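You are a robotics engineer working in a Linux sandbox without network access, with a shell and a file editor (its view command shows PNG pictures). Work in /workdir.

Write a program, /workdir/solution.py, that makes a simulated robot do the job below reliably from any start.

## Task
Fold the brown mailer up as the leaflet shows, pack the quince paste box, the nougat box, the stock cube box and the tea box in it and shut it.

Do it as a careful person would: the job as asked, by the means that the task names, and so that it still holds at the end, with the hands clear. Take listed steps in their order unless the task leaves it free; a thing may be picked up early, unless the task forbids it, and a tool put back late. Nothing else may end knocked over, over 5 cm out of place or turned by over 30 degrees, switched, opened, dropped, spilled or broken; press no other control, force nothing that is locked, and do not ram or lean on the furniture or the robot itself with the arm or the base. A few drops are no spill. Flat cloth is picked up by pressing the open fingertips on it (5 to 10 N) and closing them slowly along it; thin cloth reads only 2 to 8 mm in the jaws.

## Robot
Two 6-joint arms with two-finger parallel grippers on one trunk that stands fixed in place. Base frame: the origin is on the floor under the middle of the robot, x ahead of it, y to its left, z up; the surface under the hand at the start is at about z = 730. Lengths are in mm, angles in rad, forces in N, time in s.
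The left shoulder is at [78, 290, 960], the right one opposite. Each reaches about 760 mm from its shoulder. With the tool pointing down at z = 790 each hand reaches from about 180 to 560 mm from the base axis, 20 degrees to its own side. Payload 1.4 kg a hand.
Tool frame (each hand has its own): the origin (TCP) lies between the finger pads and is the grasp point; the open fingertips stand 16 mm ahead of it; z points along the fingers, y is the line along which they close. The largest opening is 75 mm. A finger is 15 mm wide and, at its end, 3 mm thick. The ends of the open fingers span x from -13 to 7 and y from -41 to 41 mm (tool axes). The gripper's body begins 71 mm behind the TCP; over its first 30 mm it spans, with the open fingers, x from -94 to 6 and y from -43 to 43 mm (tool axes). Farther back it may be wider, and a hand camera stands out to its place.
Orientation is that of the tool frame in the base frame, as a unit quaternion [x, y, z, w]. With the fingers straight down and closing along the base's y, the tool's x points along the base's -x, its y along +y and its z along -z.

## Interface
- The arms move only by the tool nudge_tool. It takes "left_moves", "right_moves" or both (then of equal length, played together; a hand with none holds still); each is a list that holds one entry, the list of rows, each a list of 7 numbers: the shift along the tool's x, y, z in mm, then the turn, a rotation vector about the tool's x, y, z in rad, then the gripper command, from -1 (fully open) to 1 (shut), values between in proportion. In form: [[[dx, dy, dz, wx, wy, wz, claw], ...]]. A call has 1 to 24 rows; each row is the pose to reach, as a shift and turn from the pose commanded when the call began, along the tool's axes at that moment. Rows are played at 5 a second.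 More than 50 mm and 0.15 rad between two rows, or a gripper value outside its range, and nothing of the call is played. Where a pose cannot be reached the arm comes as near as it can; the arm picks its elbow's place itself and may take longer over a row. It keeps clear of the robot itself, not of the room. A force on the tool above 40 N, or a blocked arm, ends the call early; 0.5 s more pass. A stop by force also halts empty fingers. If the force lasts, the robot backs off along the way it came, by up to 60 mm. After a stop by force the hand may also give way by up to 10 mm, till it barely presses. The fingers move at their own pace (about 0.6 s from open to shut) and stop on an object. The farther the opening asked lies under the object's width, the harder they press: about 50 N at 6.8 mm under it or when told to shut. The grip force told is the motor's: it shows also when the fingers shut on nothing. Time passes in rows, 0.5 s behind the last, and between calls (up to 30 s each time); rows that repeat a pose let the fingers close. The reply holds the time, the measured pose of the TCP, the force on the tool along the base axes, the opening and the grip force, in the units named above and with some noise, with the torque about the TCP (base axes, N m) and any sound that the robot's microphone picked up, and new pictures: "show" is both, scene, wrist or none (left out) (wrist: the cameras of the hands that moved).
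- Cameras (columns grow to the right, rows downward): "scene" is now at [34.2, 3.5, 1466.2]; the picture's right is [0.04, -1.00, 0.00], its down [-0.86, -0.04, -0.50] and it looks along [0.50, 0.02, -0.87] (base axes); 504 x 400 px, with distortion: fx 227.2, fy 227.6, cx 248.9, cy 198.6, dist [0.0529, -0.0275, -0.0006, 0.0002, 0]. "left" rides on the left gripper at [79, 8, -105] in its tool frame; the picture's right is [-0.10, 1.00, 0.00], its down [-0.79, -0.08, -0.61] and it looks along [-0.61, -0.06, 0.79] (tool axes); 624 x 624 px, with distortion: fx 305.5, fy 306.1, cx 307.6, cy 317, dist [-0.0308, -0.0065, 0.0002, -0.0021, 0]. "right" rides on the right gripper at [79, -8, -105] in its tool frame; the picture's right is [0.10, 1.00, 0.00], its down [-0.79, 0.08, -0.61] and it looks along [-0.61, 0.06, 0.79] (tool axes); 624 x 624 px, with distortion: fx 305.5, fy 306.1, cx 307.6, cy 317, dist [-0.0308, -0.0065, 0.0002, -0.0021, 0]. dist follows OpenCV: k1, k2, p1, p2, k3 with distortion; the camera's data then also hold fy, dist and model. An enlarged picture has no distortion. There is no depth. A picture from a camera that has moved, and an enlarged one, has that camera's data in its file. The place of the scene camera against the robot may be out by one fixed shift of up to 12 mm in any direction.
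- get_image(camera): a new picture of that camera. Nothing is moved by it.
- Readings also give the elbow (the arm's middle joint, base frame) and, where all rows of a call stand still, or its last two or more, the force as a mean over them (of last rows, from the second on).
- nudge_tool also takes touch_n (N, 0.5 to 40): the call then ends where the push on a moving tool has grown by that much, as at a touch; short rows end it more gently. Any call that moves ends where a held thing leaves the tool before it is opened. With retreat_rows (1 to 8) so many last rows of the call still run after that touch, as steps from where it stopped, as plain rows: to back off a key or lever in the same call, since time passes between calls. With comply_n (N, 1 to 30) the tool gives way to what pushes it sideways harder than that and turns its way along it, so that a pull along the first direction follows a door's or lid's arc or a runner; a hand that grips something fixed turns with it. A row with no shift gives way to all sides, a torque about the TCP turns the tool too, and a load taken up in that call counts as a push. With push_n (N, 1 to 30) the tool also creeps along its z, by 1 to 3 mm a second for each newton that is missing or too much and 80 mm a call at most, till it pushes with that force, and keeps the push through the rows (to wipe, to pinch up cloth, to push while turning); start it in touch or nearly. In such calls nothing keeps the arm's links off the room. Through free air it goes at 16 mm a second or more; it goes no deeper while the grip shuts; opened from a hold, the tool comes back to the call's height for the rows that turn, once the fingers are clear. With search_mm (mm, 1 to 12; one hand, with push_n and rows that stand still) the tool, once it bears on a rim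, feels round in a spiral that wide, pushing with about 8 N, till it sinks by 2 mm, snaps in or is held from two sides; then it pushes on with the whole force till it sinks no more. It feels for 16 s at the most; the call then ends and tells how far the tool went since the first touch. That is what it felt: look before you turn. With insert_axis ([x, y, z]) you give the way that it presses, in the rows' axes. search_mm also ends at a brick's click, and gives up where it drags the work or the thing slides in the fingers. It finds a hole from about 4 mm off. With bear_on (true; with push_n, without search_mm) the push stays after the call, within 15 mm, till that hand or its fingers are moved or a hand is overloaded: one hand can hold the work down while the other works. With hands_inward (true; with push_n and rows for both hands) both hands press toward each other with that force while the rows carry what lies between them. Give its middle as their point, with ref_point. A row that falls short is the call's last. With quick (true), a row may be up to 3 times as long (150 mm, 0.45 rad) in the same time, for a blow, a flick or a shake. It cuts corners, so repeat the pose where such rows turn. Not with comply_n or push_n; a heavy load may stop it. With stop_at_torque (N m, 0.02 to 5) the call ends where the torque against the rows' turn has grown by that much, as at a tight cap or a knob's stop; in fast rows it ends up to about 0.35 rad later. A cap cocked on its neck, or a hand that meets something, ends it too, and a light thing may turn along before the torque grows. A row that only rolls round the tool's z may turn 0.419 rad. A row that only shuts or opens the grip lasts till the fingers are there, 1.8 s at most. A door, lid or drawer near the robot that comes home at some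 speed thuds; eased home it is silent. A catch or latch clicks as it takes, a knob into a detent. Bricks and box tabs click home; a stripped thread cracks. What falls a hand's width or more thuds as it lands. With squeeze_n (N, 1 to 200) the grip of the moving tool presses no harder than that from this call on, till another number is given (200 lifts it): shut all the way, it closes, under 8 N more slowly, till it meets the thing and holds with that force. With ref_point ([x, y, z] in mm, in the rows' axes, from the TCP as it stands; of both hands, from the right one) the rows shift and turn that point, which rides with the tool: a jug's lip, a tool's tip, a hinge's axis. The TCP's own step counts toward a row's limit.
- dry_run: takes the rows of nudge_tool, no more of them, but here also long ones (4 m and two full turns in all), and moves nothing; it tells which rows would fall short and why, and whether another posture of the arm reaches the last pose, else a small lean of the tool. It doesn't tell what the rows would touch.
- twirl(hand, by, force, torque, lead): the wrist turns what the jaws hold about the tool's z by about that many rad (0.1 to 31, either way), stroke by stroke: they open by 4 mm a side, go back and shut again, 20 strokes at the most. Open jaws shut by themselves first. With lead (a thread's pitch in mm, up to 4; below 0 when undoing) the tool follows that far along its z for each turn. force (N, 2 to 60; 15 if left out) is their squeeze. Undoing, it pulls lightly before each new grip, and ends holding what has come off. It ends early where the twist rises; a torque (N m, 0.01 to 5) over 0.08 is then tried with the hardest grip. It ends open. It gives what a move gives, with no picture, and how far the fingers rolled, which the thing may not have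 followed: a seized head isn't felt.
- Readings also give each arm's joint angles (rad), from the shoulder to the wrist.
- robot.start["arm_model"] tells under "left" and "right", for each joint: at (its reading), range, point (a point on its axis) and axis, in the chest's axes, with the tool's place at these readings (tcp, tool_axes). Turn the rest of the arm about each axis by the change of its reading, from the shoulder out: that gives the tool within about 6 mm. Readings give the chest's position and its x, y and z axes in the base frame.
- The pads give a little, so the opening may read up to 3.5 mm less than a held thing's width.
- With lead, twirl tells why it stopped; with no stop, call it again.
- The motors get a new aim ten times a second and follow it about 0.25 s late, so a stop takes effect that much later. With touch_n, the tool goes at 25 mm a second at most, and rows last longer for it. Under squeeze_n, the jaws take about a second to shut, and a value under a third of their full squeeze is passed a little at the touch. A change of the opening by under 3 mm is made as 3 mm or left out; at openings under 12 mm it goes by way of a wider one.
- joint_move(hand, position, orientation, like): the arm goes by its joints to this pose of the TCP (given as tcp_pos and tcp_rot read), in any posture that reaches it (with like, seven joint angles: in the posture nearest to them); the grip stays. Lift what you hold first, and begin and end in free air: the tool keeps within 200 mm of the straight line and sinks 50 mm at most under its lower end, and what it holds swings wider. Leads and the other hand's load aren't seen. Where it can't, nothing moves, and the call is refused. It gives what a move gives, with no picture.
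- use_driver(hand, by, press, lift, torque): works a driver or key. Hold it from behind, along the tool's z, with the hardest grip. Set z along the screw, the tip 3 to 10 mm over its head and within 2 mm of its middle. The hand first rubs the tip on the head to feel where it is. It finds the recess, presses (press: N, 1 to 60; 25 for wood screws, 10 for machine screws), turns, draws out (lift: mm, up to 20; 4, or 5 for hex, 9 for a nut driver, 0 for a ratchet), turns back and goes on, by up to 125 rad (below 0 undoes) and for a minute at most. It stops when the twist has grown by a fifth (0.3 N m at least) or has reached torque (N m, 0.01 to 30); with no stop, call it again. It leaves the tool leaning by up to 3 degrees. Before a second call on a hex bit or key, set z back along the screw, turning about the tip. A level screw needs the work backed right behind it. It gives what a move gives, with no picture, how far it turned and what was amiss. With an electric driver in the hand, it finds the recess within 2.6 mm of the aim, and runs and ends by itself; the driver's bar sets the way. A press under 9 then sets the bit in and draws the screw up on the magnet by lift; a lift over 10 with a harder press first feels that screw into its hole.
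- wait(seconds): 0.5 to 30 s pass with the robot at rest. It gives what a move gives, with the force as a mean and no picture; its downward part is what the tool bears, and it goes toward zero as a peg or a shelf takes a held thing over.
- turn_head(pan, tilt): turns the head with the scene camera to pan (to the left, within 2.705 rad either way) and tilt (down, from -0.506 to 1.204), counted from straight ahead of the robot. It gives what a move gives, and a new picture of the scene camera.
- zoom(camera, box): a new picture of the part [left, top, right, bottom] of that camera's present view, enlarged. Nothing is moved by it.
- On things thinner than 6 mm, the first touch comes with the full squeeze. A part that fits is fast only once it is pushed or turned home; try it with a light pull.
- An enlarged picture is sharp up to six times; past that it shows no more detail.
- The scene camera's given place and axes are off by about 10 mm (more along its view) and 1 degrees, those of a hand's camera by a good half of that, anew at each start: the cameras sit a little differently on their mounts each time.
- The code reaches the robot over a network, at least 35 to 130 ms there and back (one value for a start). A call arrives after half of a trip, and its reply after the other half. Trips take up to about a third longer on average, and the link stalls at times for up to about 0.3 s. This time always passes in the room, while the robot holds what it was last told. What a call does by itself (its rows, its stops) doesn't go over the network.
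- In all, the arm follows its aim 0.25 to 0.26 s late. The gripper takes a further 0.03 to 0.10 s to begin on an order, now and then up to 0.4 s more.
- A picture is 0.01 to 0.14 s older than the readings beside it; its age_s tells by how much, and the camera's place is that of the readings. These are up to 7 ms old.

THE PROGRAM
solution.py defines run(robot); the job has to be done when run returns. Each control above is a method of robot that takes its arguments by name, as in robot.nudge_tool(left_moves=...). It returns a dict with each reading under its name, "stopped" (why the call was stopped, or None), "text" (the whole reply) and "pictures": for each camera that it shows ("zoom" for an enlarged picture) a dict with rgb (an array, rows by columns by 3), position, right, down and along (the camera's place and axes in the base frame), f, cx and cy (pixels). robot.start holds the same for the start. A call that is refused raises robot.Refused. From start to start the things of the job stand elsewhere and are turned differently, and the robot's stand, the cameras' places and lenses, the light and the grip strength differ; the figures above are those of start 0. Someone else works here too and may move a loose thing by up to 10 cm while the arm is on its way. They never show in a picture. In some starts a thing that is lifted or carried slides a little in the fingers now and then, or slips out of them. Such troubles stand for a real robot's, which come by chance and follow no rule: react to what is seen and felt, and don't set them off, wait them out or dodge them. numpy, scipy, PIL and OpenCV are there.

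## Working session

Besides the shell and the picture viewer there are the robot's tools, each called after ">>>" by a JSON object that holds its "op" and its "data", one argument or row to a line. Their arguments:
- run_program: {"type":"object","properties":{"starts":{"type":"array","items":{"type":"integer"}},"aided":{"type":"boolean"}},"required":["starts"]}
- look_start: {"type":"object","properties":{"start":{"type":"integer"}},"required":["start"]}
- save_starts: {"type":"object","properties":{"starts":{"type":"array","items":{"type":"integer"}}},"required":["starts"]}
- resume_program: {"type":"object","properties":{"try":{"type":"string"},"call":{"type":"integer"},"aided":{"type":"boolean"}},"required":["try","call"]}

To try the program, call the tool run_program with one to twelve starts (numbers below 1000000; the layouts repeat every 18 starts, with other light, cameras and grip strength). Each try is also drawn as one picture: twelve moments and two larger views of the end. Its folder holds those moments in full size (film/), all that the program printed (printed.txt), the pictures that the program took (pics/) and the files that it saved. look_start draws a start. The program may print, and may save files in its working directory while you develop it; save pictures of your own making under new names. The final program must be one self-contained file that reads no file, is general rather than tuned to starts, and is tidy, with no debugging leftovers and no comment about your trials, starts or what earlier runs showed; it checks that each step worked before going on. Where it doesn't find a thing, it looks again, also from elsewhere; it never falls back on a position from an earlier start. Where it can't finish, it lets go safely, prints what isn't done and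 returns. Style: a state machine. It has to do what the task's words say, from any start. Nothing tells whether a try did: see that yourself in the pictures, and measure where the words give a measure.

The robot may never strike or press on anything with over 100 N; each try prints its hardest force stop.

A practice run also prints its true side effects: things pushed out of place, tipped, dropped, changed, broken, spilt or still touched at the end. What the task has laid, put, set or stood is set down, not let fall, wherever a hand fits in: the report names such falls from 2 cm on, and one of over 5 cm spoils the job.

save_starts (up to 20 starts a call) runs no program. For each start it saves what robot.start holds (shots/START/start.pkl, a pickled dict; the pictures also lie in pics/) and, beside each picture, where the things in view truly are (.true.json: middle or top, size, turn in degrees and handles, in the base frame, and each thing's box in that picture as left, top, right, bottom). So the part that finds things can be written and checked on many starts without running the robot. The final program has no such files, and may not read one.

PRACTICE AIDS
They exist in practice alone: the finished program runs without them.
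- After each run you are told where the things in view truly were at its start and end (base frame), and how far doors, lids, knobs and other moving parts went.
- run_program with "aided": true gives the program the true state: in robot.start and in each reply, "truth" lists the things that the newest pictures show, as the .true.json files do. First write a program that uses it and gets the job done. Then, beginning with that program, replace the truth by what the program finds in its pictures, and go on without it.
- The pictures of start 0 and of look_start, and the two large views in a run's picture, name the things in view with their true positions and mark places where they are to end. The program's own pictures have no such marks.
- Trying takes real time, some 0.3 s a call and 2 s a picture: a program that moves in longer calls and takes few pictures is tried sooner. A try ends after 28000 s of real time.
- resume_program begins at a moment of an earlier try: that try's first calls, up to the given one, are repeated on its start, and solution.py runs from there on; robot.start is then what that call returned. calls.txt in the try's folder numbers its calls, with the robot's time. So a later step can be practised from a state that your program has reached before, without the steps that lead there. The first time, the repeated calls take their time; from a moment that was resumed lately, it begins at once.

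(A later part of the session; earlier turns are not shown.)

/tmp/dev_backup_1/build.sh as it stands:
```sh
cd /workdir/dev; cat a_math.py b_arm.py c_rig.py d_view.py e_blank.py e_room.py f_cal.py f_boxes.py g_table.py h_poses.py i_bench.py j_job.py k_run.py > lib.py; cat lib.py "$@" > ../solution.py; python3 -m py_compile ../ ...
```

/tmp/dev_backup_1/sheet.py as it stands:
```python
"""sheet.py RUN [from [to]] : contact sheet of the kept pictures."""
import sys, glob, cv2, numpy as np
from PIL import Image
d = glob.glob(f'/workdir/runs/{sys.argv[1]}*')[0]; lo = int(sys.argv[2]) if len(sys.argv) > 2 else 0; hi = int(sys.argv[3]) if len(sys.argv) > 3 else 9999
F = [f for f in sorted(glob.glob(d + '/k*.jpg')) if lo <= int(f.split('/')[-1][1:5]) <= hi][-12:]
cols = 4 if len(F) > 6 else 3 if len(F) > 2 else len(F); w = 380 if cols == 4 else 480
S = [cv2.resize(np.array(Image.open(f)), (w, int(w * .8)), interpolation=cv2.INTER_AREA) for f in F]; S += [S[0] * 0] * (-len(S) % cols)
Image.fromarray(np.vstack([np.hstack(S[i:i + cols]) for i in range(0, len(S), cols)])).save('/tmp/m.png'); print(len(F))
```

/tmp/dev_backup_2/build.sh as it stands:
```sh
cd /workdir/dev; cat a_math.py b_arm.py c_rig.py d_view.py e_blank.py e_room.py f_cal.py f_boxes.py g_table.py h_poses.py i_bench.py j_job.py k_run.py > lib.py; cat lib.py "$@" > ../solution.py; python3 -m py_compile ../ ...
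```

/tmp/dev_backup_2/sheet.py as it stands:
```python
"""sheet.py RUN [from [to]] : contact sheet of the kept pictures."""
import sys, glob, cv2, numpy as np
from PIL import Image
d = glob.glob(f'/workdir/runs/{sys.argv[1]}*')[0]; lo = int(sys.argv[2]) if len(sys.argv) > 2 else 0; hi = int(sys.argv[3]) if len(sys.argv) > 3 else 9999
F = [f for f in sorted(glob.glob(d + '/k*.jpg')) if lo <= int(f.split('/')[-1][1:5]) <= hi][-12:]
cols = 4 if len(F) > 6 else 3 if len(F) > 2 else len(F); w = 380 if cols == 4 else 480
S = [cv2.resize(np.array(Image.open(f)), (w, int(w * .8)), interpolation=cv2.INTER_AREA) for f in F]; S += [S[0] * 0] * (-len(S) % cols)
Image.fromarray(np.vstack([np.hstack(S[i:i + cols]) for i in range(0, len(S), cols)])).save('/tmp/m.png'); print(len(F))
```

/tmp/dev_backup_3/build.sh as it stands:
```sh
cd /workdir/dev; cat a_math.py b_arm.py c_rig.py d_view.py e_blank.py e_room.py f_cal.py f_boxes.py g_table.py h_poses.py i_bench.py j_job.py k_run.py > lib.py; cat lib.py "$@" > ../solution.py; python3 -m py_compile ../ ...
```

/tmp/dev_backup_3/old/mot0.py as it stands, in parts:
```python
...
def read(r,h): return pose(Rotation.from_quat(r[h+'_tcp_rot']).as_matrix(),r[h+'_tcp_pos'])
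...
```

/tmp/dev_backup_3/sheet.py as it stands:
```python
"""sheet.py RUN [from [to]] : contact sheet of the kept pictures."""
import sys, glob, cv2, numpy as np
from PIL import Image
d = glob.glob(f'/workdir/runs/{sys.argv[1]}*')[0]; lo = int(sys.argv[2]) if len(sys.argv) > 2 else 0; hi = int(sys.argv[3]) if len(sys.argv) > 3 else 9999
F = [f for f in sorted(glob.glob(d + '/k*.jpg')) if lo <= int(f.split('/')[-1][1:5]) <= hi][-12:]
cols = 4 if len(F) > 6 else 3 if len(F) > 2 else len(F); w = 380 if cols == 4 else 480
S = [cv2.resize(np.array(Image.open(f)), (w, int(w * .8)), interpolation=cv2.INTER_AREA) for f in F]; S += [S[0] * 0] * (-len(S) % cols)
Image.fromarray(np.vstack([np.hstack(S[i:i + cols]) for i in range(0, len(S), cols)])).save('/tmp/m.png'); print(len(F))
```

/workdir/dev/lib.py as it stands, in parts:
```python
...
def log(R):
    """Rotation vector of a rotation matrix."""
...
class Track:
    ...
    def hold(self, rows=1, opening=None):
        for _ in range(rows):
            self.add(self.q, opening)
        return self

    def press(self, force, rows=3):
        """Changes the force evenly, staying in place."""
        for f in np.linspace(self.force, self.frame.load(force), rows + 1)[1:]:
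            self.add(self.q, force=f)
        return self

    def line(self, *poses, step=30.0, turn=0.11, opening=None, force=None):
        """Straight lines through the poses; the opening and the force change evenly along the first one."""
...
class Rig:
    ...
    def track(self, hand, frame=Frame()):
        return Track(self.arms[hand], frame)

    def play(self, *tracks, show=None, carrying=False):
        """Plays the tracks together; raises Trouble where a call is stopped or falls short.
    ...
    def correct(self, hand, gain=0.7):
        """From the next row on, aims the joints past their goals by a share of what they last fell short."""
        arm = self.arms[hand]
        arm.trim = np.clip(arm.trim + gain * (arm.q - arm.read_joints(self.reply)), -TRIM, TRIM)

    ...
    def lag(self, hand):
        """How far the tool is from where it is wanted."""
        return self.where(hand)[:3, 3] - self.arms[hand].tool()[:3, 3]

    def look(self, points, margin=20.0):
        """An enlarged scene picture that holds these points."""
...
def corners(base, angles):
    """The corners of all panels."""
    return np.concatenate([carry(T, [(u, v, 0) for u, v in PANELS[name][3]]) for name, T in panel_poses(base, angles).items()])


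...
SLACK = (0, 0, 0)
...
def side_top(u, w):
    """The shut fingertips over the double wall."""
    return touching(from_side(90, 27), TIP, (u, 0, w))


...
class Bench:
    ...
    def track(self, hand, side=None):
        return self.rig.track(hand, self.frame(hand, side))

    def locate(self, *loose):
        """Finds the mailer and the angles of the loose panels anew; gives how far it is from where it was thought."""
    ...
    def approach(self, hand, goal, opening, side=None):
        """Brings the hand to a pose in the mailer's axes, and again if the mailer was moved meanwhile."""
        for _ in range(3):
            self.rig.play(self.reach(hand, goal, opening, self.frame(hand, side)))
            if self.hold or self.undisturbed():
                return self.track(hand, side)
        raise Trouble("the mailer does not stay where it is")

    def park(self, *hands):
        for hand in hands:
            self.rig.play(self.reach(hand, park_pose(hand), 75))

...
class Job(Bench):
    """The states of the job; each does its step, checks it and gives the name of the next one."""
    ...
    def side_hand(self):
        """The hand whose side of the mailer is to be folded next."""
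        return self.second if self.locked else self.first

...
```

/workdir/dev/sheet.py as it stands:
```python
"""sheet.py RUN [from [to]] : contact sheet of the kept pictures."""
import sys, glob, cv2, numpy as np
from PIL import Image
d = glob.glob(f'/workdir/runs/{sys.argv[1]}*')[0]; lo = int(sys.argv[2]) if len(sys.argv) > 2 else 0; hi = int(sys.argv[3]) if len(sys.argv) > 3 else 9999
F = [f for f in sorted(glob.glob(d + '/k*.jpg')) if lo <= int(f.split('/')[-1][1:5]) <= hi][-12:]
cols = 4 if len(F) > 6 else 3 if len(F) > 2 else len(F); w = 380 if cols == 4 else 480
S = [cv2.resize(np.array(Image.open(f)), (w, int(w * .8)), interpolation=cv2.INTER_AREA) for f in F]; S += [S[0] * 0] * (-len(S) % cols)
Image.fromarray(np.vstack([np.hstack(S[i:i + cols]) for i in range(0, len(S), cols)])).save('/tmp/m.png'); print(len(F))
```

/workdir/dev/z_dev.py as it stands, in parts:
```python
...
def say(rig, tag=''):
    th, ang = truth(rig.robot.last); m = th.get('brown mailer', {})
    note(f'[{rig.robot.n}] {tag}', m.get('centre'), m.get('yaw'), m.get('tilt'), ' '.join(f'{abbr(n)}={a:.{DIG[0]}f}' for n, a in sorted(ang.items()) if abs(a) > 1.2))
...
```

```bash
cd /workdir/dev; grep -n "" ../runs/138_start73/log.txt | grep -v agree | awk -F: '$1>=225' | cut -c1-230 | grep -E "lock_side|locate|==|heard" | head -70; python3 sheet.py 138_start73 225 330
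```

```text
225:[247]   lock_side l:4 w=0.0/47 lag=[-8 -7 -6] F=[-2  0 -5] r:0 w=2.1/60 lag=[-3 -7 -2] F=[ 0  0 13]
226:[248]   lock_side l:8 w=0.0/47 lag=[-4 -3 -1] F=[-2  0  2] r:0 w=2.1/60 lag=[-1 -6 -3] F=[-3  0 13]
227:[249]   lock_side l:12 w=0.0/47 lag=[ -4  -4 -15] F=[ -1   0 -10] r:0 w=2.1/60 lag=[-1 -7 -2] F=[ 1  0 13]
228:[250]   lock_side l:4 w=0.0/47 lag=[-7 -4 -8] F=[-3  0 -6] r:0 w=2.1/60 lag=[-1 -7 -2] F=[ 1  0 13]
229:[251]   lock_side l:8 w=0.0/48 lag=[-5 -2 -2] F=[-3 -2  4] r:0 w=2.1/60 lag=[ 1 -7 -3] F=[-1  1 13]
230:[252]   lock_side l:12 w=0.0/48 lag=[ -5  -4 -15] F=[ -2  -1 -10] r:0 w=2.1/60 lag=[ 0 -8 -2] F=[ 2  0 14]
231:[253]   lock_side l:4 w=0.0/47 lag=[11 -3 -6] F=[ 3  2 -7] r:0 w=2.1/60 lag=[-1 -8 -2] F=[ 0  1 12]
232:[254]   lock_side l:8 w=0.0/47 lag=[ 8 -2 -1] F=[ 2 -2  1] r:0 w=2.1/60 lag=[ 0 -7 -3] F=[-2  1 12]
233:[255]   lock_side l:12 w=0.0/47 lag=[ 1 -5 -9] F=[-1 -3 -8] r:0 w=2.1/60 lag=[-8 -7 -1] F=[-1  0 11]
234:[256]   lock_side l:4 w=0.0/46 lag=[-1 -5 -1] F=[-2 -2 -4] r:0 w=2.1/60 lag=[-8 -7 -1] F=[ 0  0 12]
235:[257]   lock_side l:8 w=0.0/47 lag=[3 1 1] F=[-1 -2  2] r:0 w=2.1/60 lag=[-4 -6 -3] F=[-4  0 11]
236:[258]   lock_side l:12 w=0.0/47 lag=[  0  -3 -11] F=[-1 -1 -8] r:0 w=2.1/60 lag=[-7 -6 -2] F=[-1  1 10]
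237:[259]   lock_side l:4 w=0.0/47 lag=[-2 -3 -3] F=[-2 -2 -6] r:0 w=2.1/60 lag=[-7 -6 -2] F=[-2  1 12]
238:[260]   lock_side l:8 w=0.0/47 lag=[1 2 0] F=[-1 -1  2] r:0 w=2.1/60 lag=[-4 -5 -3] F=[-4  0 12]
239:[261]   lock_side l:12 w=0.0/48 lag=[ -2  -2 -12] F=[  3   0 -10] r:0 w=2.1/60 lag=[-6 -6 -2] F=[ 0  1 10]
244:[266]   locate [423.9   0.5] turn 24.5 d=4.5 share=0.75 back=88 lid=1 | true [422.0, 2.0, 731.0] -65.0 0 Lbe=86 Lfe=87 Linner=58 Louter=51 Ltop=51 Rfe=90
245:== pack call 266 t=525 cpu=20
247:[271]   locate [424.    0.6] turn 24.5 d=0.1 share=0.74 lid=1 | true [422.0, 2.0, 731.0] -65.0 0 Lbe=86 Lfe=87 Linner=58 Louter=51 Ltop=51 Rfe=90
253:[276]   locate [423.9   0.5] turn 24.4 d=0.3 share=0.74 lid=-0 | true [422.0, 2.0, 731.0] -65.0 0 back=89 front=90 Lbe=86 Lfe=87 Linner=58 Louter=51 Ltop=51
259:[282]   locate [424.    0.7] turn 24.5 d=0.2 share=0.72 lid=1 | true [422.0, 2.0, 731.0] -65.0 0 Lbe=85 Lfe=86 Linner=58 Louter=42 Ltop=53 Rfe=90
260:== pack call 283 t=550 cpu=23
262:[286]   locate [423.7   0.7] turn 24.5 d=0.3 share=0.74 lid=1 | true [422.0, 2.0, 731.0] -65.0 0 Lbe=85 Lfe=86 Linner=58 Louter=42 Ltop=53 Rfe=90
268:[291]   locate [424.    0.6] turn 24.5 d=0.3 share=0.73 lid=1 | true [422.0, 2.0, 731.0] -65.0 0 back=89 front=90 Rbe=90 Rfe=90 Rinner=89 Router=90 Rtop=91
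274:[297]   locate [424.1   0.7] turn 24.5 d=0.3 share=0.72 lid=1 | true [422.0, 2.0, 731.0] -65.0 0 Lbe=85 Lfe=86 Linner=58 Louter=42 Ltop=53 Rfe=90
275:== pack call 298 t=572 cpu=24
277:[303]   locate [424.    0.7] turn 24.5 d=0.0 share=0.72 lid=1 | true [422.0, 2.0, 731.0] -65.0 0 Lbe=85 Lfe=86 Linner=58 Louter=42 Ltop=53 Rfe=90
283:[309]   locate [423.9   0.7] turn 24.4 d=0.1 share=0.75 lid=0 | true [422.0, 2.0, 731.0] -65.0 0 back=89 front=90 Lbe=85 Lfe=86 Linner=58 Rinner=89 Router=90 Rtop=91
289:[315]   locate [427.4   1.6] turn 25.5 d=3.6 share=0.74 lid=1 | true [425.0, 3.0, 731.0] -64.0 0 Lbe=85 Lfe=86 Linner=58 Louter=42 Ltop=53
290:== pack call 316 t=604 cpu=28
292:[319]   locate [427.4   1.6] turn 25.5 d=0.1 share=0.74 lid=1 | true [425.0, 3.0, 731.0] -64.0 0 Lbe=85 Lfe=86 Linner=58 Louter=42 Ltop=53
294:[323]   locate [427.4   1.6] turn 25.4 d=0.2 share=0.41 lid=1 | true [425.0, 3.0, 731.0] -64.0 0 back=89 front=90 Rbe=90 Rfe=90 Rinner=89 Router=90 Rtop=91
300:[331]   locate [421.9   4.2] turn -26.1 d=5.4 share=0.70 lid=1 | true [420.0, 5.0, 731.0] -116.0 0 Lfe=85 Linner=58 Ltop=53 Rbe=90 Router=90 Rtop=90
306:[339]   locate [422.    4.2] turn -26.1 d=0.1 share=0.72 lid=1 | true [420.0, 5.0, 731.0] -116.0 0 back=89 front=89 Lfe=85 Rbe=90 Rfe=90 Rinner=89 Router=90 Rtop=90
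312:[347]   locate [421.7   4.3] turn -26.2 d=0.3 share=0.70 lid=1 | true [419.0, 6.0, 731.0] -116.0 0 Lfe=84 Linner=58 Ltop=53 Rbe=90 Rinner=89 Router=90 Rtop=90
313:== pack call 348 t=654 cpu=33
314:== wings call 348 t=654 cpu=33
316:[352]   locate [421.8   4.3] turn -26.1 d=0.3 share=0.06 lid=-0 | true [419.0, 6.0, 731.0] -116.0 0 back=89 front=88 Rbe=90 Rfe=90 Rinner=89 Router=90 Rtop=90
321:[359]   locate [414.8  -4. ] turn -0.7 d=4.7 share=0.51 lid=1 | true [413.0, -2.0, 731.0] -90.0 0 back=89 front=89 Lfe=85 Rbe=90 Rfe=90 Rinner=89 Router=90 Rtop=90
339:[372]   locate [414.5  -3.6] turn -0.6 d=0.2 share=0.76 lid=1 left wing=97 | true [412.0, -2.0, 731.0] -90.0 0 Lfe=85 Linner=58 Louter=43 Ltop=55 Lwing=96 Rfe=90 Rinner=89 Router=90 Rtop=90
340:== wings call 372 t=705 cpu=36
342:[374]   locate [414.3  -3.6] turn -0.4 d=0.3 share=0.87 lid=1 left wing=97 | true [412.0, -2.0, 731.0] -90.0 0 back=89 front=89 Lbe=85 Lfe=85 Linner=58 Louter=43 Ltop=55 Lwing=96
346:[378]   locate [414.6  -3.6] turn -0.4 d=0.2 share=0.90 lid=1 | true [412.0, -2.0, 731.0] -90.0 0 back=89 front=89 Lbe=85 Lfe=85 Linner=58 Louter=43 Ltop=55 Lwing=96 Rfe=90
364:[393]   locate [414.7  -3.6] turn -0.4 d=0.2 share=0.71 lid=1 right wing=90 | true [413.0, -2.0, 731.0] -90.0 0 Lfe=85 Linner=58 Louter=41 Ltop=54 Lwing=90 Rfe=90 Rinner=89 Router=90 Rtop=90 Rwing=89
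365:== wings call 393 t=753 cpu=38
366:== tuck call 393 t=753 cpu=38
368:[397]   locate [414.9  -3.6] turn -0.4 d=0.2 share=0.66 lid=1 right wing=90 | true [413.0, -2.0, 731.0] -90.0 0 back=89 Lwing=90 Rbe=90 Rfe=90 Rinner=89 Router=90 Rtop=90 Rwing=89
371:== crease call 400 t=770 cpu=39
373:[402]   locate [415.1  -1.5] turn -1.2 d=2.4 share=0.74 lid=-0 right wing=90 | true [413.0, 0.0, 731.0] -91.0 0 back=88 Linner=58 Lwing=90 Rbe=90 Rinner=89 Router=90 Rtop=90 Rwing=89 tuck=44
375:== shut call 404 t=781 cpu=39
12
```

View /tmp/m.png

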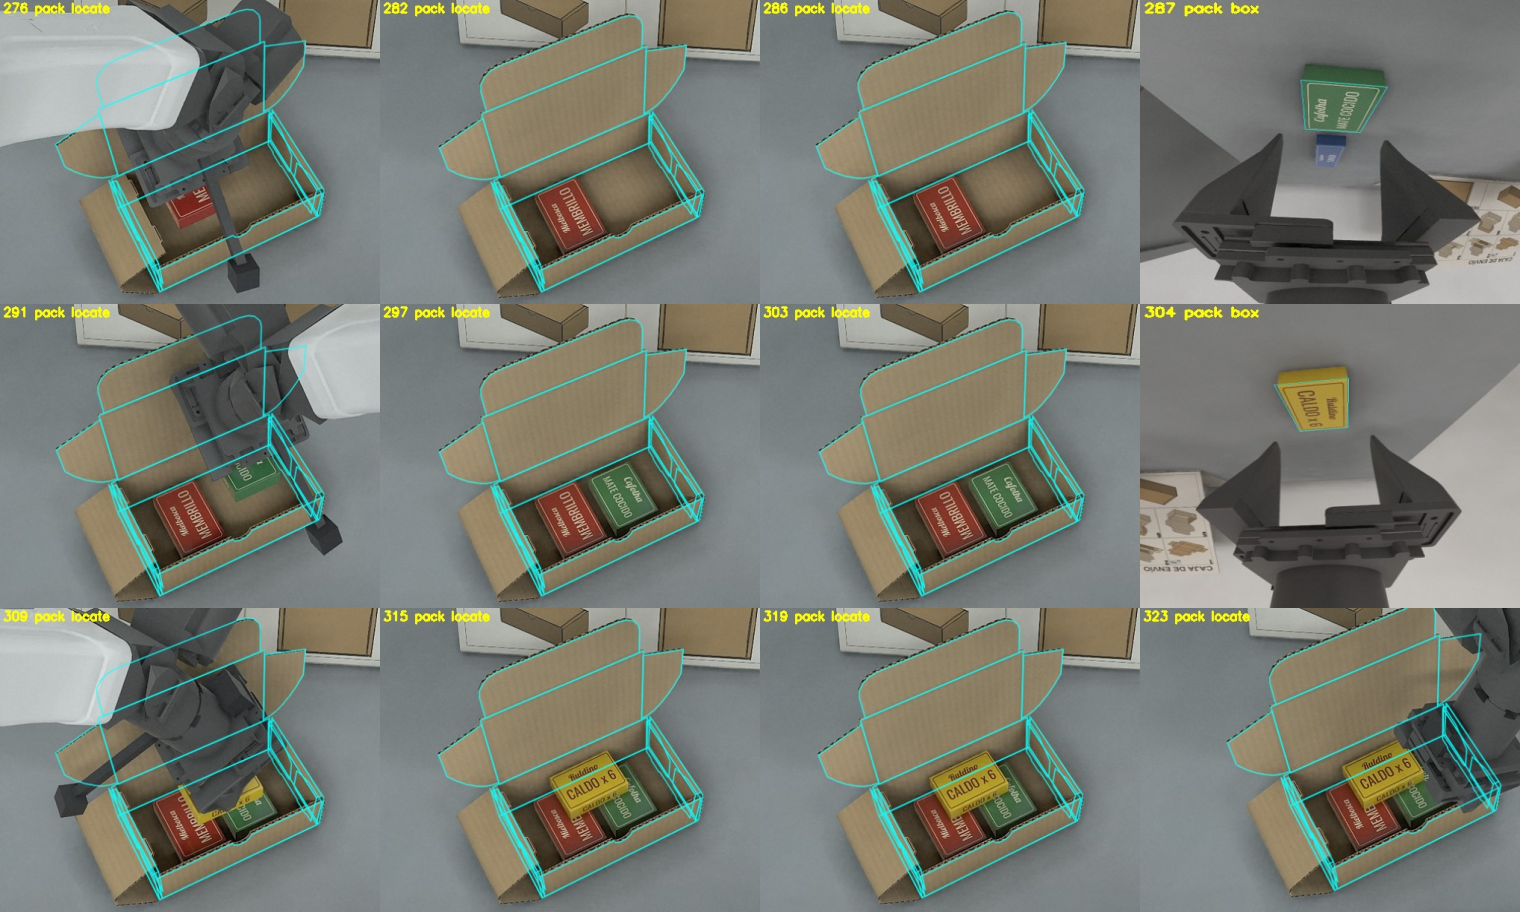

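```bash
cd /workdir/dev; cat res.sh ex.sh; grep -n "def side_top" -A8 h_poses.py; grep -n "def side_fork" -A8 h_poses.py; sh res.sh 138_start73 236 "WATCH=('lock_side',); STOP='pack'"
```

```text
# res.sh RUN CALL 'python settings'
f=$(ls /workdir/runs/$1*/ck$(printf %04d $2)_*.pkl | tail -1)
echo "RESUME='$f'; $3" > /tmp/set.py; sh /workdir/dev/build.sh z_dev.py /tmp/set.py; echo $f
# ex.sh RUN CALL 'python settings' : resume with /tmp/x.py
f=$(ls /workdir/runs/$1/ck$(printf %04d $2)_*.pkl | tail -1)
echo "RESUME='$f'; $3" > /tmp/set.py; sh /workdir/dev/build.sh z_dev.py /tmp/set.py /tmp/x.py; echo $f
124:def side_top(u, w):
125-    """The shut fingertips over the double wall."""
126-    return touching(from_side(90, 27), TIP, (u, 0, w))
127-
128-
129-def wing_pinch(angle, r=24):
130-    """A wing of the upright lid between the fingertips."""
131-    R = rot([0, 0, -math.radians(angle)]) @ axes(np.array([-cosd(35), 0, -sind(35)]), x=-UP)
132-    return touching(R, TIP, (87.1 + r * cosd(angle), 56.5 - r * sind(angle), 113 + 0.4 * (r - 24)))
119:def side_fork(opening, w, tilt=0):
120-    """The fingers astride the side wall, the outer one against its top; tilted, the inner one leads at its foot."""
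121-    return touching(from_side(90 + tilt, 27 - 0.7 * tilt), TIP, (100.5 - opening / 2 + (57 - w) * sind(tilt), -12, w))
122-
123-
124-def side_top(u, w):
125-    """The shut fingertips over the double wall."""
126-    return touching(from_side(90, 27), TIP, (u, 0, w))
127-
/workdir/runs/138_start73/ck0236_lock_side.pkl
```

>>> {"op": "resume_program", "data": {
  "try": "138_start73",
  "call": 236,
  "aided": true
}}

```text
start 73: the program ran to its end; ended at 492 s after 30 calls; force stops 0; side effects: none; picture: runs/139_start73/film.png
truly, at the start (base frame, mm): brown mailer middle [349.0, -27.0, 731.0], turned -55.0 degrees; quince paste box middle [424.0, 271.0, 739.0], turned -38.0 degrees; brown mailer inside top [353.0, -25.0, 733.0], turned -55.0 degrees; nougat box middle [302.0, -347.0, 739.0], turned -103.0 degrees; stock cube box middle [315.0, 303.0, 739.0], turned 126.0 degrees; tea box middle [489.0, -282.0, 739.0], turned 179.0 degrees; brown mailer left back ear middle [348.0, 119.0, 731.0], turned to 0.0 degrees (shut 90.0, open 0.0); brown mailer left lid wing middle [425.0, 159.0, 731.0], turned to 0.0 degrees (shut 90.0, open 0.0); brown mailer right front ear middle [351.0, -173.0, 731.0], turned to -0.0 degrees (shut 90.0, open 0.0); brown mailer front wall middle [280.0, -76.0, 731.0], turned to 0.0 degrees (shut 90.0, open 0.0); brown mailer left wall top middle [257.0, 103.0, 731.0], turned to 0.0 degrees (shut 90.0, open 0.0); brown mailer left outer wall middle [276.0, 77.0, 731.0], turned to -0.0 degrees (shut 90.0, open 0.0); brown mailer left inner wall middle [239.0, 128.0, 731.0], turned to 0.0 degrees (shut 90.0, open 0.0); brown mailer right outer wall middle [423.0, -130.0, 731.0], turned to -0.0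 degrees (shut 90.0, open 0.0); brown mailer back wall middle [419.0, 22.0, 731.0], turned to -0.0 degrees (shut 90.0, open 0.0); brown mailer lid middle [487.0, 71.0, 731.0], turned to -0.0 degrees (shut 90.0, open 0.0)
truly, at the end (base frame, mm): brown mailer middle [420.0, 2.0, 731.0], turned -63.0 degrees; quince paste box middle [348.0, 439.0, 739.0], turned 1.0 degrees; brown mailer inside top [424.0, 4.0, 733.0], turned -63.0 degrees; nougat box middle [513.0, -433.0, 739.0], turned -179.0 degrees; stock cube box middle [468.0, 438.0, 739.0], turned 0.0 degrees; tea box middle [379.0, -436.0, 739.0], turned -179.0 degrees; brown mailer left lid wing middle [423.0, 125.0, 844.0], turned to -1.1 degrees (shut 90.0, open 0.0); brown mailer left wall top middle [377.0, 87.0, 788.0], turned to 92.7 degrees (shut 90.0, open 0.0); brown mailer left back ear middle [405.0, 101.0, 759.0], turned to 89.5 degrees (shut 90.0, open 0.0); brown mailer left outer wall middle [375.0, 89.0, 760.0], turned to 89.5 degrees (shut 90.0, open 0.0); brown mailer left inner wall middle [378.0, 83.0, 760.0], turned to 86.5 degrees (shut 90.0, open 0.0); brown mailer right front ear middle [436.0, -97.0, 759.0], turned to 89.5 degrees (shut 90.0, open 0.0)
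truly, parts that move: brown mailer left back ear turns from 90 (shut) to 0 (open) degrees: 0 at the start, -95.9 to 161.7 on the way, 89.5 at the end; brown mailer left lid wing turns from 90 (shut) to 0 (open) degrees: 0 at the start, -3.3 to 0.2 on the way, -1.1 at the end; brown mailer right front ear turns from 90 (shut) to 0 (open) degrees: -0 at the start, -0 to 92.5 on the way, 89.5 at the end; brown mailer front wall turns from 90 (shut) to 0 (open) degrees: 0 at the start, -2.1 to 121.1 on the way, 89.3 at the end; brown mailer left wall top turns from 90 (shut) to 0 (open) degrees: 0 at the start, 0 to 98.4 on the way, 92.7 at the end; brown mailer left outer wall turns from 90 (shut) to 0 (open) degrees: -0 at the start, -3 to 90.5 on the way, 89.5 at the end; brown mailer left inner wall turns from 90 (shut) to 0 (open) degrees: 0 at the start, 0 to 104.4 on the way, 86.5 at the end; brown mailer right outer wall turns from 90 (shut) to 0 (open) degrees: -0 at the start, -2 to 90.5 on the way, 89.5 at the end
```

```bash
cd /workdir/dev; grep -v agree ../runs/139_start73/log.txt | cut -c1-200 | head -50; grep -n "stopped\|<23" ../runs/138_start73/log.txt | sed -n 1,30p | cut -c1-200; sed -n 228,244p ../runs/138_start73/calls.txt | cut -c1-200
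```

```text
== lock_side call 236 t=0 cpu=1
[237]   approach l:1 w=0.0/46 lag=[ 0 -2  1] F=[1 0 1] r:0 w=2.1/60 lag=[-1 -3 -2] F=[-1  1 10]
[238]   watch [421.0, -4.0, 735.0] -84.0 2 front=90 Lfe=90 Linner=94 Louter=90 Ltop=86 Rfe=90 Rinner=87 Router=90 Rtop=92
[239]   lock_side l:4 w=0.0/46 lag=[ 0 -1  0] F=[-1 -1  1] r:0 w=2.1/60 lag=[-1 -3 -2] F=[-2 -1 12]
[240]   watch [421.0, -4.0, 735.0] -84.0 2 front=90 Lbe=90 Lfe=90 Linner=94 Louter=90 Ltop=86 Rfe=90 Rinner=87 Router=90 Rtop=92
[241]   lock_side l:8 w=0.0/46 lag=[ 0 -2  0] F=[-2 -3  7] r:0 w=2.1/60 lag=[-1 -4 -3] F=[-2  0 12]
[242]   watch [420.0, -5.0, 731.0] -84.0 0 front=89 Lbe=90 Lfe=90 Linner=92 Louter=90 Ltop=87 Rfe=90 Rinner=87 Router=90 Rtop=92
[243]   lock_side l:12 w=0.0/46 lag=[-1  1 -2] F=[ 1  0 -1] r:0 w=2.1/59 lag=[-1 -4 -3] F=[-1  0 13]
[244]   watch [420.0, -5.0, 732.0] -84.0 0 front=89 Lfe=90 Linner=87 Louter=90 Ltop=93 Rfe=90 Rinner=87 Router=90 Rtop=92
[245]   lock_side l:4 w=0.0/46 lag=[1 3 1] F=[-1 -1  1] r:0 w=2.1/60 lag=[ 0 -4 -3] F=[-3 -1 12]
[246]   watch [420.0, -5.0, 732.0] -84.0 0 front=89 Lbe=90 Lfe=90 Linner=87 Louter=90 Ltop=93 Rfe=90 Rinner=87 Router=90
[247]   lock_side l:8 w=0.0/46 lag=[-1 -5 -1] F=[-1 -1  9] r:0 w=2.1/60 lag=[ 0 -4 -3] F=[-2  1 11]
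[248]   watch [420.0, -5.0, 731.0] -84.0 0 front=89 Lbe=90 Lfe=90 Linner=87 Louter=90 Ltop=93 Rfe=90 Rinner=87 Router=90 Rtop=92
[249]   lock_side l:12 w=0.0/46 lag=[-1 -1 -1] F=[-2 -3  1] r:0 w=2.1/60 lag=[-1 -4 -3] F=[-2  1 13]
[250]   watch [420.0, -5.0, 732.0] -84.0 0 front=89 Lfe=90 Linner=86 Louter=90 Ltop=93 Rfe=90 Rinner=87 Router=90 Rtop=92
[251]   lock_side l:4 w=0.0/46 lag=[0 1 1] F=[ 0 -2  0] r:0 w=2.1/60 lag=[ 0 -4 -3] F=[-2  0 12]
[252]   watch [420.0, -5.0, 732.0] -84.0 0 front=89 Lbe=90 Lfe=90 Linner=86 Louter=90 Ltop=93 Rfe=90 Rinner=87 Router=90
[253]   lock_side l:8 w=0.0/46 lag=[ -1  -9 -14] F=[-1 -1  1] r:0 w=2.1/60 lag=[ 0 -4 -3] F=[-2  1 12]
[254]   watch [420.0, -5.0, 732.0] -84.0 0 front=89 Lbe=90 Lfe=90 Linner=86 Louter=90 Ltop=93 Rfe=90 Rinner=87 Router=90 Rtop=92
[255]   lock_side l:4 w=0.0/46 lag=[ 0 -3 -2] F=[-1  0 -2] r:0 w=2.1/59 lag=[ 0 -4 -3] F=[-1  0 12]
[256]   watch [420.0, -5.0, 732.0] -84.0 0 front=89 Lfe=90 Linner=86 Louter=90 Ltop=93 Rfe=90 Rinner=87 Router=90 Rtop=92
[257]   park l:15 w=75.0/0 lag=[ 0 -2  1] F=[ 0 -3 -2] r:0 w=2.1/60 lag=[ 0 -4 -3] F=[-1  0 14]
[258]   watch [420.0, -5.0, 732.0] -84.0 0 back=89 front=89 Lfe=90 lid=-2 Rbe=90 Rfe=90 Rinner=87 Router=90 Rtop=92
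[259]   slide r:12 w=2.1/60 lag=[ 1 -1 -1] F=[0 0 0]
[260]   watch [421.0, 2.0, 732.0] -63.0 0 back=89 front=89 Lfe=90 lid=-1 Rbe=90 Rfe=90 Rinner=87 Router=90 Rtop=92
[261]   let_go r:7 w=30.0/0 lag=[ 1 -2 -2] F=[ 0  1 -2]
[262]   watch [420.0, 2.0, 731.0] -63.0 0 back=89 front=89 Rbe=90 Rfe=90 Rinner=87 Router=90 Rtop=92
[263]   park r:19 w=75.0/0 lag=[ 1 -1  0] F=[1 1 0]
[264]   watch [420.0, 2.0, 731.0] -63.0 0 Lbe=90 Linner=86 Louter=90 Ltop=93 Rfe=90
[265]   locate [422.8   0.6] turn 27.2 d=2.3 share=0.92 back=89 lid=1 | true [420.0, 2.0, 731.0] -63.0 0 Lbe=90 Linner=86 Louter=90 Ltop=93 Rfe=90
== pack call 265 t=491 cpu=2
[266] END [420.0, 2.0, 731.0] -63.0 0 Lbe=90 Linner=86 Louter=90 Ltop=93 Rfe=90
time 491.4
152:   <171> stopped in row 4 (right hand): the held thing left the tool; the commanded pose is now the measured one
154:   <175> stopped in row 4 (right hand): the held thing left the tool; the commanded pose is now the measured one
157:   <180> stopped in row 3 (right hand): the held thing left the tool; the commanded pose is now the measured one
210:   <231> heard: click, click | stopped in row 21 (left hand): the held thing left the tool; the commanded pose is now the measured one
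228 444.8 s nudge_tool
229 446.2 s nudge_tool
230 447.7 s nudge_tool
231 453.3 s nudge_tool
232 454.1 s joint_move
233 454.8 s joint_move
234 456.5 s nudge_tool
235 458.3 s nudge_tool
236 458.3 s zoom
237 459.3 s nudge_tool
238 460.6 s nudge_tool
239 462.8 s nudge_tool
240 465.8 s nudge_tool
241 467.1 s nudge_tool
242 469.3 s nudge_tool
243 472.2 s nudge_tool
244 473.6 s nudge_tool
```

```bash
cd /workdir/dev; cat > /tmp/ls.py <<'E'
import glob,re,sys
for d in sorted(glob.glob('/workdir/runs/1[23][0-9]_*')):
    try: L=open(d+'/log.txt').read().split('\n')
    except OSError: continue
    out='';st=''
    for i,l in enumerate(L):
        if l.startswith('== '):
            st=l.split()[1]
            if st=='lock_side':
                t=[x for x in L[:i] if ' locate ' in x]
                out+='\n   '
                if t:
                    m=re.search(r'locate \[\s*([-\d.]+)\s+([-\d.]+)\s*\].*share=([\d.]+).*true \[([-\d.]+), ([-\d.]+), ([-\d.]+)',t[-1])
                    if m: out+='err(%4.0f,%4.0f) z%s s%s '%(float(m[1])-float(m[4]),float(m[2])-float(m[5]),m[6][:3],m[3])+' '.join(x for x in re.findall(r'[LR]top=\d+',t[-1]))+' : '
        elif st=='lock_side':
            m=re.search(r'lock_side.* [lr]:(12|8) w=\S* lag=\[([^]]*)\]',l)
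            if m: out+=(' |' if m[1]=='8' else ' ')+m[2].split()[2]
            if 'heard' in l: out+=' *'
            if ' locate ' in l: out+='  -> '+' '.join(re.findall(r'[LR]top=\d+',l))
    if out: print(d.split('/')[-1],out)
E
python3 /tmp/ls.py | tail -120
```

```text
135_start27 
   err(  -5,   1) z733 s0.66 Ltop=80 :  |1 -4 |0 -1 |-11  -> Ltop=92
   err(  -4,   2) z735 s0.82 Ltop=92 Rtop=82 :  |0 -7 |0 -4 |0 -2 |0 -4 |-11  -> Ltop=92
135_start33 
   err(   8,   0) z736 s0.72 Ltop=83 :  |1 -2 |1 -4 |1 -6 |-14  -> Ltop=93
   err(   9,   8) z736 s1.00 Ltop=92 Rtop=84 :  |1 -2 |-2 -3 |-13  -> Ltop=92
135_start34 
   err(   5,   3) z735 s0.76 Ltop=81 :  |1 -6 |1 -3 |0 -4 |-14  -> Ltop=93
   err(   6,  12) z734 s0.91 Ltop=92 Rtop=82 :  |-11 |-13 |-16 |-18 |-18 |-19  -> Ltop=92
135_start41 
   err(  -2,  -2) z733 s0.98 Ltop=80 :  |1 -4 |0 -5 |-1 -4 |-11  -> Ltop=93
   err(  -3,  -2) z734 s0.91 Ltop=92 Rtop=85 :  |-1 -3 |-1 -3 |-2 -4 |-3 -2 |-12  -> Ltop=92
137_start49 
   err(  -2,   4) z732 s1.00 Ltop=80 :  |0 -4 |0 -6 |0 -3 |-14  -> Ltop=93
   err(  -2,   5) z732 s1.00 Ltop=92 Rtop=80 :  |0 -3 |0 -4 |0 -3 |-13  -> Ltop=92
137_start53 
   err(   9,  -5) z734 s0.89 Ltop=79 :  |2 -3 |1 -3 |-1 -3 |-15  -> Ltop=93
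   err(   9,   2) z734 s0.88 Ltop=92 Rtop=80 :  |0 -3 |-1 0 |-15  -> Ltop=92
137_start57 
   err(  -1,  -8) z733 s0.82 Ltop=78 :  |-12 |-16 |-19 |-20 |-19 |1 -1 |1 -4 |-2 -5  -> Ltop=93
   err(  -0,   1) z733 s0.76 Ltop=92 Rtop=81 :  |1 -2 |1 -6 |0 -6 |-12  -> Ltop=92
137_start62 
   err(  -3,  -2) z733 s0.62 Ltop=79 :  |1 -5 |0 -7 |-13  -> Ltop=93
   err(  -3,  -0) z734 s0.87 Ltop=92 Rtop=83 :  |1 -4 |1 -4 |1 -4 |-1 -5 |-11  -> Ltop=92
137_start64 
   err(  -4,   1) z735 s0.74 Ltop=82 :  |0 -4 |0 -4 |0 -5 |-3 -3 |-15  -> Ltop=93
   err(  -5,   4) z732 s0.98 Ltop=92 Rtop=81 :  |0 -3 |0 -3 |-2 -5 |-13  -> Ltop=92
138_start72 
   err(  -5,  -6) z733 s0.98 Ltop=80 :  |1 -3 |0 -4 |0 -5 |-14  -> Ltop=93
   err(  -3,   2) z735 s0.99 Ltop=92 Rtop=83 :  |0 -7 |-2 -1 |-13  -> Ltop=92
138_start73 
   err(   3,  -1) z734 s0.85 Rtop=80 :  |1 -2 |1 -7 |-2 -1 |-12  -> Rtop=93
   err(   4,  -8) z735 s0.91 Ltop=86 Rtop=92 :  |1 -17 |-2 -15 |-2 -14 |-1 -15 |-2 -15 |-1 -9 |1 -11 |0 -12  -> Ltop=51
138_start74 
   err(  -1,   4) z734 s0.99 Rtop=78 :  |1 -5 |1 -4 |0 -3 |-15  -> Rtop=93
   err(  -0,   3) z733 s0.98 Ltop=79 Rtop=92 :  |1 -2 |0 -2 |0 -3 |-2 -4 |-13  -> Ltop=93
138_start76 
   err(   7,   1) z735 s0.95 Ltop=79 :  |3 -5 |0 -4 |-1 -2 |-13  -> Ltop=92
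   err(   7,   3) z734 s0.91 Ltop=92 Rtop=84 :  |1 -3 |1 -1 |0 0 |-2 -3 |-13  -> Ltop=92
138_start78 
   err(   3,   6) z734 s1.00 Rtop=81 :  |2 -5 |1 -5 |1 -4 |-12  -> Rtop=93
   err(   3,   5) z732 s0.90 Ltop=80 Rtop=92 :  |1 -3 |0 -2 |0 -6 |-2 -1 |-12  -> Ltop=93
138_start79 
   err(  -6,   0) z734 s0.77 Rtop=82 :  |1 -4 |0 -2 |0 -3 |-13  -> Rtop=93
   err(  -6, -11) z734 s0.74 Ltop=85 Rtop=92 :  |-12 |-14 |-17 |-17 |-16 |1 1 |1 1 |-1 -5  -> Ltop=93
139_start73 
    |0 -2 |-1 -1 |-14  -> Ltop=93
```

```bash
cd /workdir/dev; cat > /tmp/x.py <<'E'
def lock_side(self):
    rig, hand, way = self.rig, self.side_hand(), np.array([-0.1, 0.15, -1])
    DIG[0] = 1
    self.park(hand); self.locate("back", "lid")
    self.approach(hand, side_top(95, 80), 0)
    for f in (6, 9, 12, 15, 18, 22):
        rig.play(self.track(hand).line(side_top(95, 72)).hold(3))
        rig.correct(hand, 0.8)
        rig.play(self.track(hand).line(side_top(95, 68)).hold(2).line(side_top(95, 60), step=3, force=6 * way).hold(2))
        rig.play(self.track(hand).press(f * way, 3).hold(3))
        rig.play(self.track(hand).press(SLACK).line(side_top(95, 80)))
        rig.look(corners(self.base, self.angles), 40); say(rig, f'force {f}')
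    raise KeyboardInterrupt
Job.lock_side = lock_side
E
sh ex.sh 138_start73 186 "WATCH=()"
```

```text
/workdir/runs/138_start73/ck0186_lock_side.pkl
```

>>> {"op": "resume_program", "data": {
  "try": "138_start73",
  "call": 186,
  "aided": true
}}

```text
start 73: the program ran to its end; ended at 404 s after 34 calls; force stops 0; side effects: ob box front is still touched; picture: runs/140_start73/film.png
truly, at the start (base frame, mm): brown mailer middle [349.0, -27.0, 731.0], turned -55.0 degrees; quince paste box middle [424.0, 271.0, 739.0], turned -38.0 degrees; brown mailer inside top [353.0, -25.0, 733.0], turned -55.0 degrees; nougat box middle [302.0, -347.0, 739.0], turned -103.0 degrees; stock cube box middle [315.0, 303.0, 739.0], turned 126.0 degrees; tea box middle [489.0, -282.0, 739.0], turned 179.0 degrees; brown mailer left back ear middle [348.0, 119.0, 731.0], turned to 0.0 degrees (shut 90.0, open 0.0); brown mailer left lid wing middle [425.0, 159.0, 731.0], turned to 0.0 degrees (shut 90.0, open 0.0); brown mailer right front ear middle [351.0, -173.0, 731.0], turned to -0.0 degrees (shut 90.0, open 0.0); brown mailer front wall middle [280.0, -76.0, 731.0], turned to 0.0 degrees (shut 90.0, open 0.0); brown mailer left wall top middle [257.0, 103.0, 731.0], turned to 0.0 degrees (shut 90.0, open 0.0); brown mailer left outer wall middle [276.0, 77.0, 731.0], turned to -0.0 degrees (shut 90.0, open 0.0); brown mailer left inner wall middle [239.0, 128.0, 731.0], turned to 0.0 degrees (shut 90.0, open 0.0); brown mailer right outer wall middle [423.0, -130.0, 731.0], turned to -0.0 degrees (shut 90.0, open 0.0); brown mailer back wall middle [419.0, 22.0, 731.0], turned to -0.0 degrees (shut 90.0, open 0.0); brown mailer lid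 middle [487.0, 71.0, 731.0], turned to -0.0 degrees (shut 90.0, open 0.0)
truly, at the end (base frame, mm): brown mailer middle [431.0, 5.0, 732.0], turned -87.0 degrees; quince paste box middle [348.0, 439.0, 739.0], turned 1.0 degrees; brown mailer inside top [435.0, 5.0, 733.0], turned -87.0 degrees; nougat box middle [513.0, -433.0, 739.0], turned -179.0 degrees; stock cube box middle [468.0, 438.0, 739.0], turned 0.0 degrees; tea box middle [379.0, -436.0, 739.0], turned -179.0 degrees; brown mailer right wall top middle [437.0, -90.0, 789.0], turned to 80.0 degrees (shut 90.0, open 0.0); brown mailer right inner wall middle [437.0, -86.0, 762.0], turned to 99.1 degrees (shut 90.0, open 0.0); brown mailer right outer wall middle [437.0, -94.0, 760.0], turned to 89.6 degrees (shut 90.0, open 0.0); brown mailer left front ear middle [366.0, 121.0, 759.0], turned to 0.0 degrees (shut 90.0, open 0.0); brown mailer front wall middle [373.0, 1.0, 760.0], turned to 86.4 degrees (shut 90.0, open 0.0); brown mailer right front ear middle [403.0, -92.0, 760.0], turned to 89.5 degrees (shut 90.0, open 0.0); brown mailer right back ear middle [469.0, -88.0, 760.0], turned to 89.5 degrees (shut 90.0, open 0.0); brown mailer right lid wing middle [499.0, -99.0, 845.0], turned to -1.1 degrees (shut 90.0, open 0.0); brown mailer left outer wall middle [424.0, 132.0, 732.0], turned to 0.9 degrees (shut 90.0, open 0.0); brown mailer left wall top middle [422.0, 163.0, 733.0], turned to 0.5 degrees (shut 90.0, open 0.0)
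truly, parts that move: brown mailer left back ear turns from 90 (shut) to 0 (open) degrees: 0 at the start, -95.9 to 0.2 on the way, -55.6 at the end; brown mailer left lid wing turns from 90 (shut) to 0 (open) degrees: 0 at the start, 0 to 0.2 on the way, 0.2 at the end; brown mailer right front ear turns from 90 (shut) to 0 (open) degrees: -0 at the start, -0 to 92.5 on the way, 89.5 at the end; brown mailer front wall turns from 90 (shut) to 0 (open) degrees: 0 at the start, -2.1 to 121.1 on the way, 86.4 at the end; brown mailer left wall top turns from 90 (shut) to 0 (open) degrees: 0 at the start, 0 to 0.5 on the way, 0.5 at the end; brown mailer left outer wall turns from 90 (shut) to 0 (open) degrees: -0 at the start, -3 to 3.5 on the way, 0.9 at the end; brown mailer left inner wall turns from 90 (shut) to 0 (open) degrees: 0 at the start, 0 to 0.4 on the way, 0.3 at the end; brown mailer right outer wall turns from 90 (shut) to 0 (open) degrees: -0 at the start, -2 to 90.5 on the way, 89.6 at the end
```

```bash
cd /workdir/dev; grep -v agree ../runs/140_start73/log.txt | cut -c1-200 | head -50
```

```text
[187]   park l:0 w=2.1/60 lag=[ 4  0 -2] F=[ 3  1 14] r:15 w=75.0/0 lag=[-2 -1 -3] F=[-1 -2  0]
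[188]   locate [434.7   2.6] turn 3.2 d=0.8 share=0.79 back=86 lid=4 | true [432.0, 4.0, 734.0] -87.0 2 back=87.8 front=87.4 Lbe=-55.6 Rfe=89.5
[189]   approach l:0 w=2.1/60 lag=[ 4  0 -2] F=[ 3  0 12] r:14 w=0.0/46 lag=[-1 -1  0] F=[ 1 -2  0]
[190]   lock_side l:0 w=2.1/60 lag=[ 4  0 -2] F=[ 2  0 12] r:4 w=0.0/46 lag=[-1 -1  1] F=[1 1 1]
[191]   lock_side l:0 w=2.1/60 lag=[ 4  0 -3] F=[ 1  1 12] r:8 w=0.0/46 lag=[ 0 -1  1] F=[ 2 -2 10]
[192]   lock_side l:0 w=2.1/60 lag=[ 4  0 -3] F=[ 1  1 13] r:6 w=0.0/46 lag=[ 0 -1  1] F=[ 2 -2  8]
[193]   lock_side l:0 w=2.1/60 lag=[ 4  0 -3] F=[ 1  0 14] r:4 w=0.0/46 lag=[ 2 -1 -3] F=[ 1 -1 -2]
[194] force 6 [431.0, 4.0, 732.0] -87.0 0 front=86.3 Rbe=89.5 Rfe=89.5 Rinner=99.4 Router=89.6 Rtop=79.8
[195]   lock_side l:0 w=2.1/60 lag=[ 4  0 -3] F=[ 2  0 13] r:4 w=0.0/47 lag=[1 2 0] F=[1 0 1]
[196]   lock_side l:0 w=2.1/60 lag=[ 4  0 -3] F=[ 2  1 12] r:8 w=0.0/46 lag=[-1 -4  1] F=[ 1 -1  9]
[197]   lock_side l:0 w=2.1/60 lag=[ 4  0 -3] F=[ 2  0 13] r:6 w=0.0/46 lag=[ 0 -4  0] F=[ 2 -2 12]
[198]   lock_side l:0 w=2.1/60 lag=[ 4  0 -3] F=[ 1  0 14] r:4 w=0.0/46 lag=[ 1 -3 -4] F=[ 0  0 -2]
[199] force 9 [431.0, 4.0, 732.0] -87.0 0 front=86.3 Rbe=89.5 Rfe=89.5 Rinner=99.3 Router=89.6 Rtop=79.9
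[200]   lock_side l:0 w=2.1/61 lag=[ 4  0 -3] F=[ 3  0 13] r:4 w=0.0/46 lag=[-1  1  0] F=[0 0 1]
[201]   lock_side l:0 w=2.1/60 lag=[ 4  0 -3] F=[ 2  1 12] r:8 w=0.0/46 lag=[ 1 -4  1] F=[ 2 -2 10]
[202]   lock_side l:0 w=2.1/60 lag=[ 4  0 -3] F=[ 2  1 11] r:6 w=0.0/46 lag=[ 0 -5 -1] F=[ 0 -2 15]
[203]   lock_side l:0 w=2.1/60 lag=[ 4  0 -3] F=[ 1  1 14] r:4 w=0.0/46 lag=[ 3 -3 -6] F=[ 0 -1 -1]
[204] force 12 [431.0, 5.0, 732.0] -87.0 0 front=86.3 Rbe=89.5 Rfe=89.5 Rinner=99.3 Router=89.6 Rtop=79.9
[205]   lock_side l:0 w=2.1/60 lag=[ 4  0 -3] F=[ 1 -1 12] r:4 w=0.0/46 lag=[2 0 0] F=[1 0 1]
[206]   lock_side l:0 w=2.1/60 lag=[ 4  0 -3] F=[ 1  1 13] r:8 w=0.0/47 lag=[ 0 -4  1] F=[ 2 -2  9]
[207]   lock_side l:0 w=2.1/60 lag=[ 4  0 -3] F=[ 2  1 12] r:6 w=0.0/46 lag=[-1 -5 -1] F=[ 1 -1 16]
[208]   lock_side l:0 w=2.1/60 lag=[ 4  0 -3] F=[ 1  0 13] r:4 w=0.0/46 lag=[ 3 -4 -5] F=[ 0  0 -2]
[209] force 15 [431.0, 5.0, 732.0] -87.0 0 front=86.3 Rbe=89.5 Rfe=89.5 Rinner=99.2 Router=89.6 Rtop=79.9
[210]   lock_side l:0 w=2.1/60 lag=[ 4  0 -3] F=[ 1  0 13] r:4 w=0.0/46 lag=[ 0 -1  0] F=[ 0 -1  0]
[211]   lock_side l:0 w=2.1/60 lag=[ 4  0 -3] F=[ 2  1 11] r:8 w=0.0/46 lag=[ 0 -5  1] F=[ 2 -1 10]
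[212]   lock_side l:0 w=2.1/60 lag=[ 4  0 -3] F=[ 2  1 12] r:6 w=0.0/46 lag=[-1 -6 -2] F=[ 1 -1 20]
[213]   lock_side l:0 w=2.1/60 lag=[ 3  0 -3] F=[ 1  1 13] r:4 w=0.0/46 lag=[ 3 -4 -5] F=[ 0  0 -2]
[214] force 18 [431.0, 5.0, 732.0] -87.0 0 front=86.3 Rbe=89.5 Rfe=89.5 Rinner=99.2 Router=89.6 Rtop=80.0
[215]   lock_side l:0 w=2.1/60 lag=[ 3  0 -3] F=[ 0  0 13] r:4 w=0.0/46 lag=[0 1 0] F=[-1  0  1]
[216]   lock_side l:0 w=2.1/60 lag=[ 3  0 -3] F=[ 2  0 11] r:8 w=0.0/46 lag=[ 0 -5  1] F=[ 2 -1 10]
[217]   lock_side l:0 w=2.1/60 lag=[ 3  0 -3] F=[ 2  0 12] r:6 w=0.0/47 lag=[-1 -7 -3] F=[ 2 -1 24]
[218]   lock_side l:0 w=2.1/60 lag=[ 3  0 -3] F=[ 1  0 14] r:4 w=0.0/46 lag=[ 2 -4 -5] F=[-1  0 -1]
[219] force 22 [431.0, 5.0, 732.0] -87.0 0 front=86.4 Rbe=89.5 Rfe=89.5 Rinner=99.1 Router=89.6 Rtop=80.0
[220] END [431.0, 5.0, 732.0] -87.0 0 front=86.4 Rbe=89.5 Rfe=89.5 Rinner=99.1 Router=89.6 Rtop=80.0
time 404.3
```

```bash
cd /workdir/dev; cat > /tmp/x.py <<'E'
def lock_side(self):
    rig, hand, way = self.rig, self.side_hand(), np.array([-0.1, 0.15, -1])
    DIG[0] = 1
    self.park(hand); self.locate("back", "lid")
    self.approach(hand, side_top(95, 80), 0)
    for u, f in ((93, 10), (93, 14), (91, 10), (91, 14), (89, 10), (89, 14), (89, 18), (87, 14), (87, 18)):
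        rig.play(self.track(hand).line(side_top(u, 72)).hold(3))
        rig.correct(hand, 0.8)
        rig.play(self.track(hand).line(side_top(u, 68)).hold(2).line(side_top(u, 60), step=3, force=6 * way).hold(2))
        if rig.lag(hand)[2] > -7: rig.play(self.track(hand).press(f * way, 3).hold(3))
        rig.play(self.track(hand).press(SLACK).line(side_top(u, 80)))
        rig.look(corners(self.base, self.angles), 40); say(rig, f'u {u} force {f}')
    raise KeyboardInterrupt
Job.lock_side = lock_side
E
sh ex.sh 138_start73 186 "WATCH=()"
```

```text
/workdir/runs/138_start73/ck0186_lock_side.pkl
```

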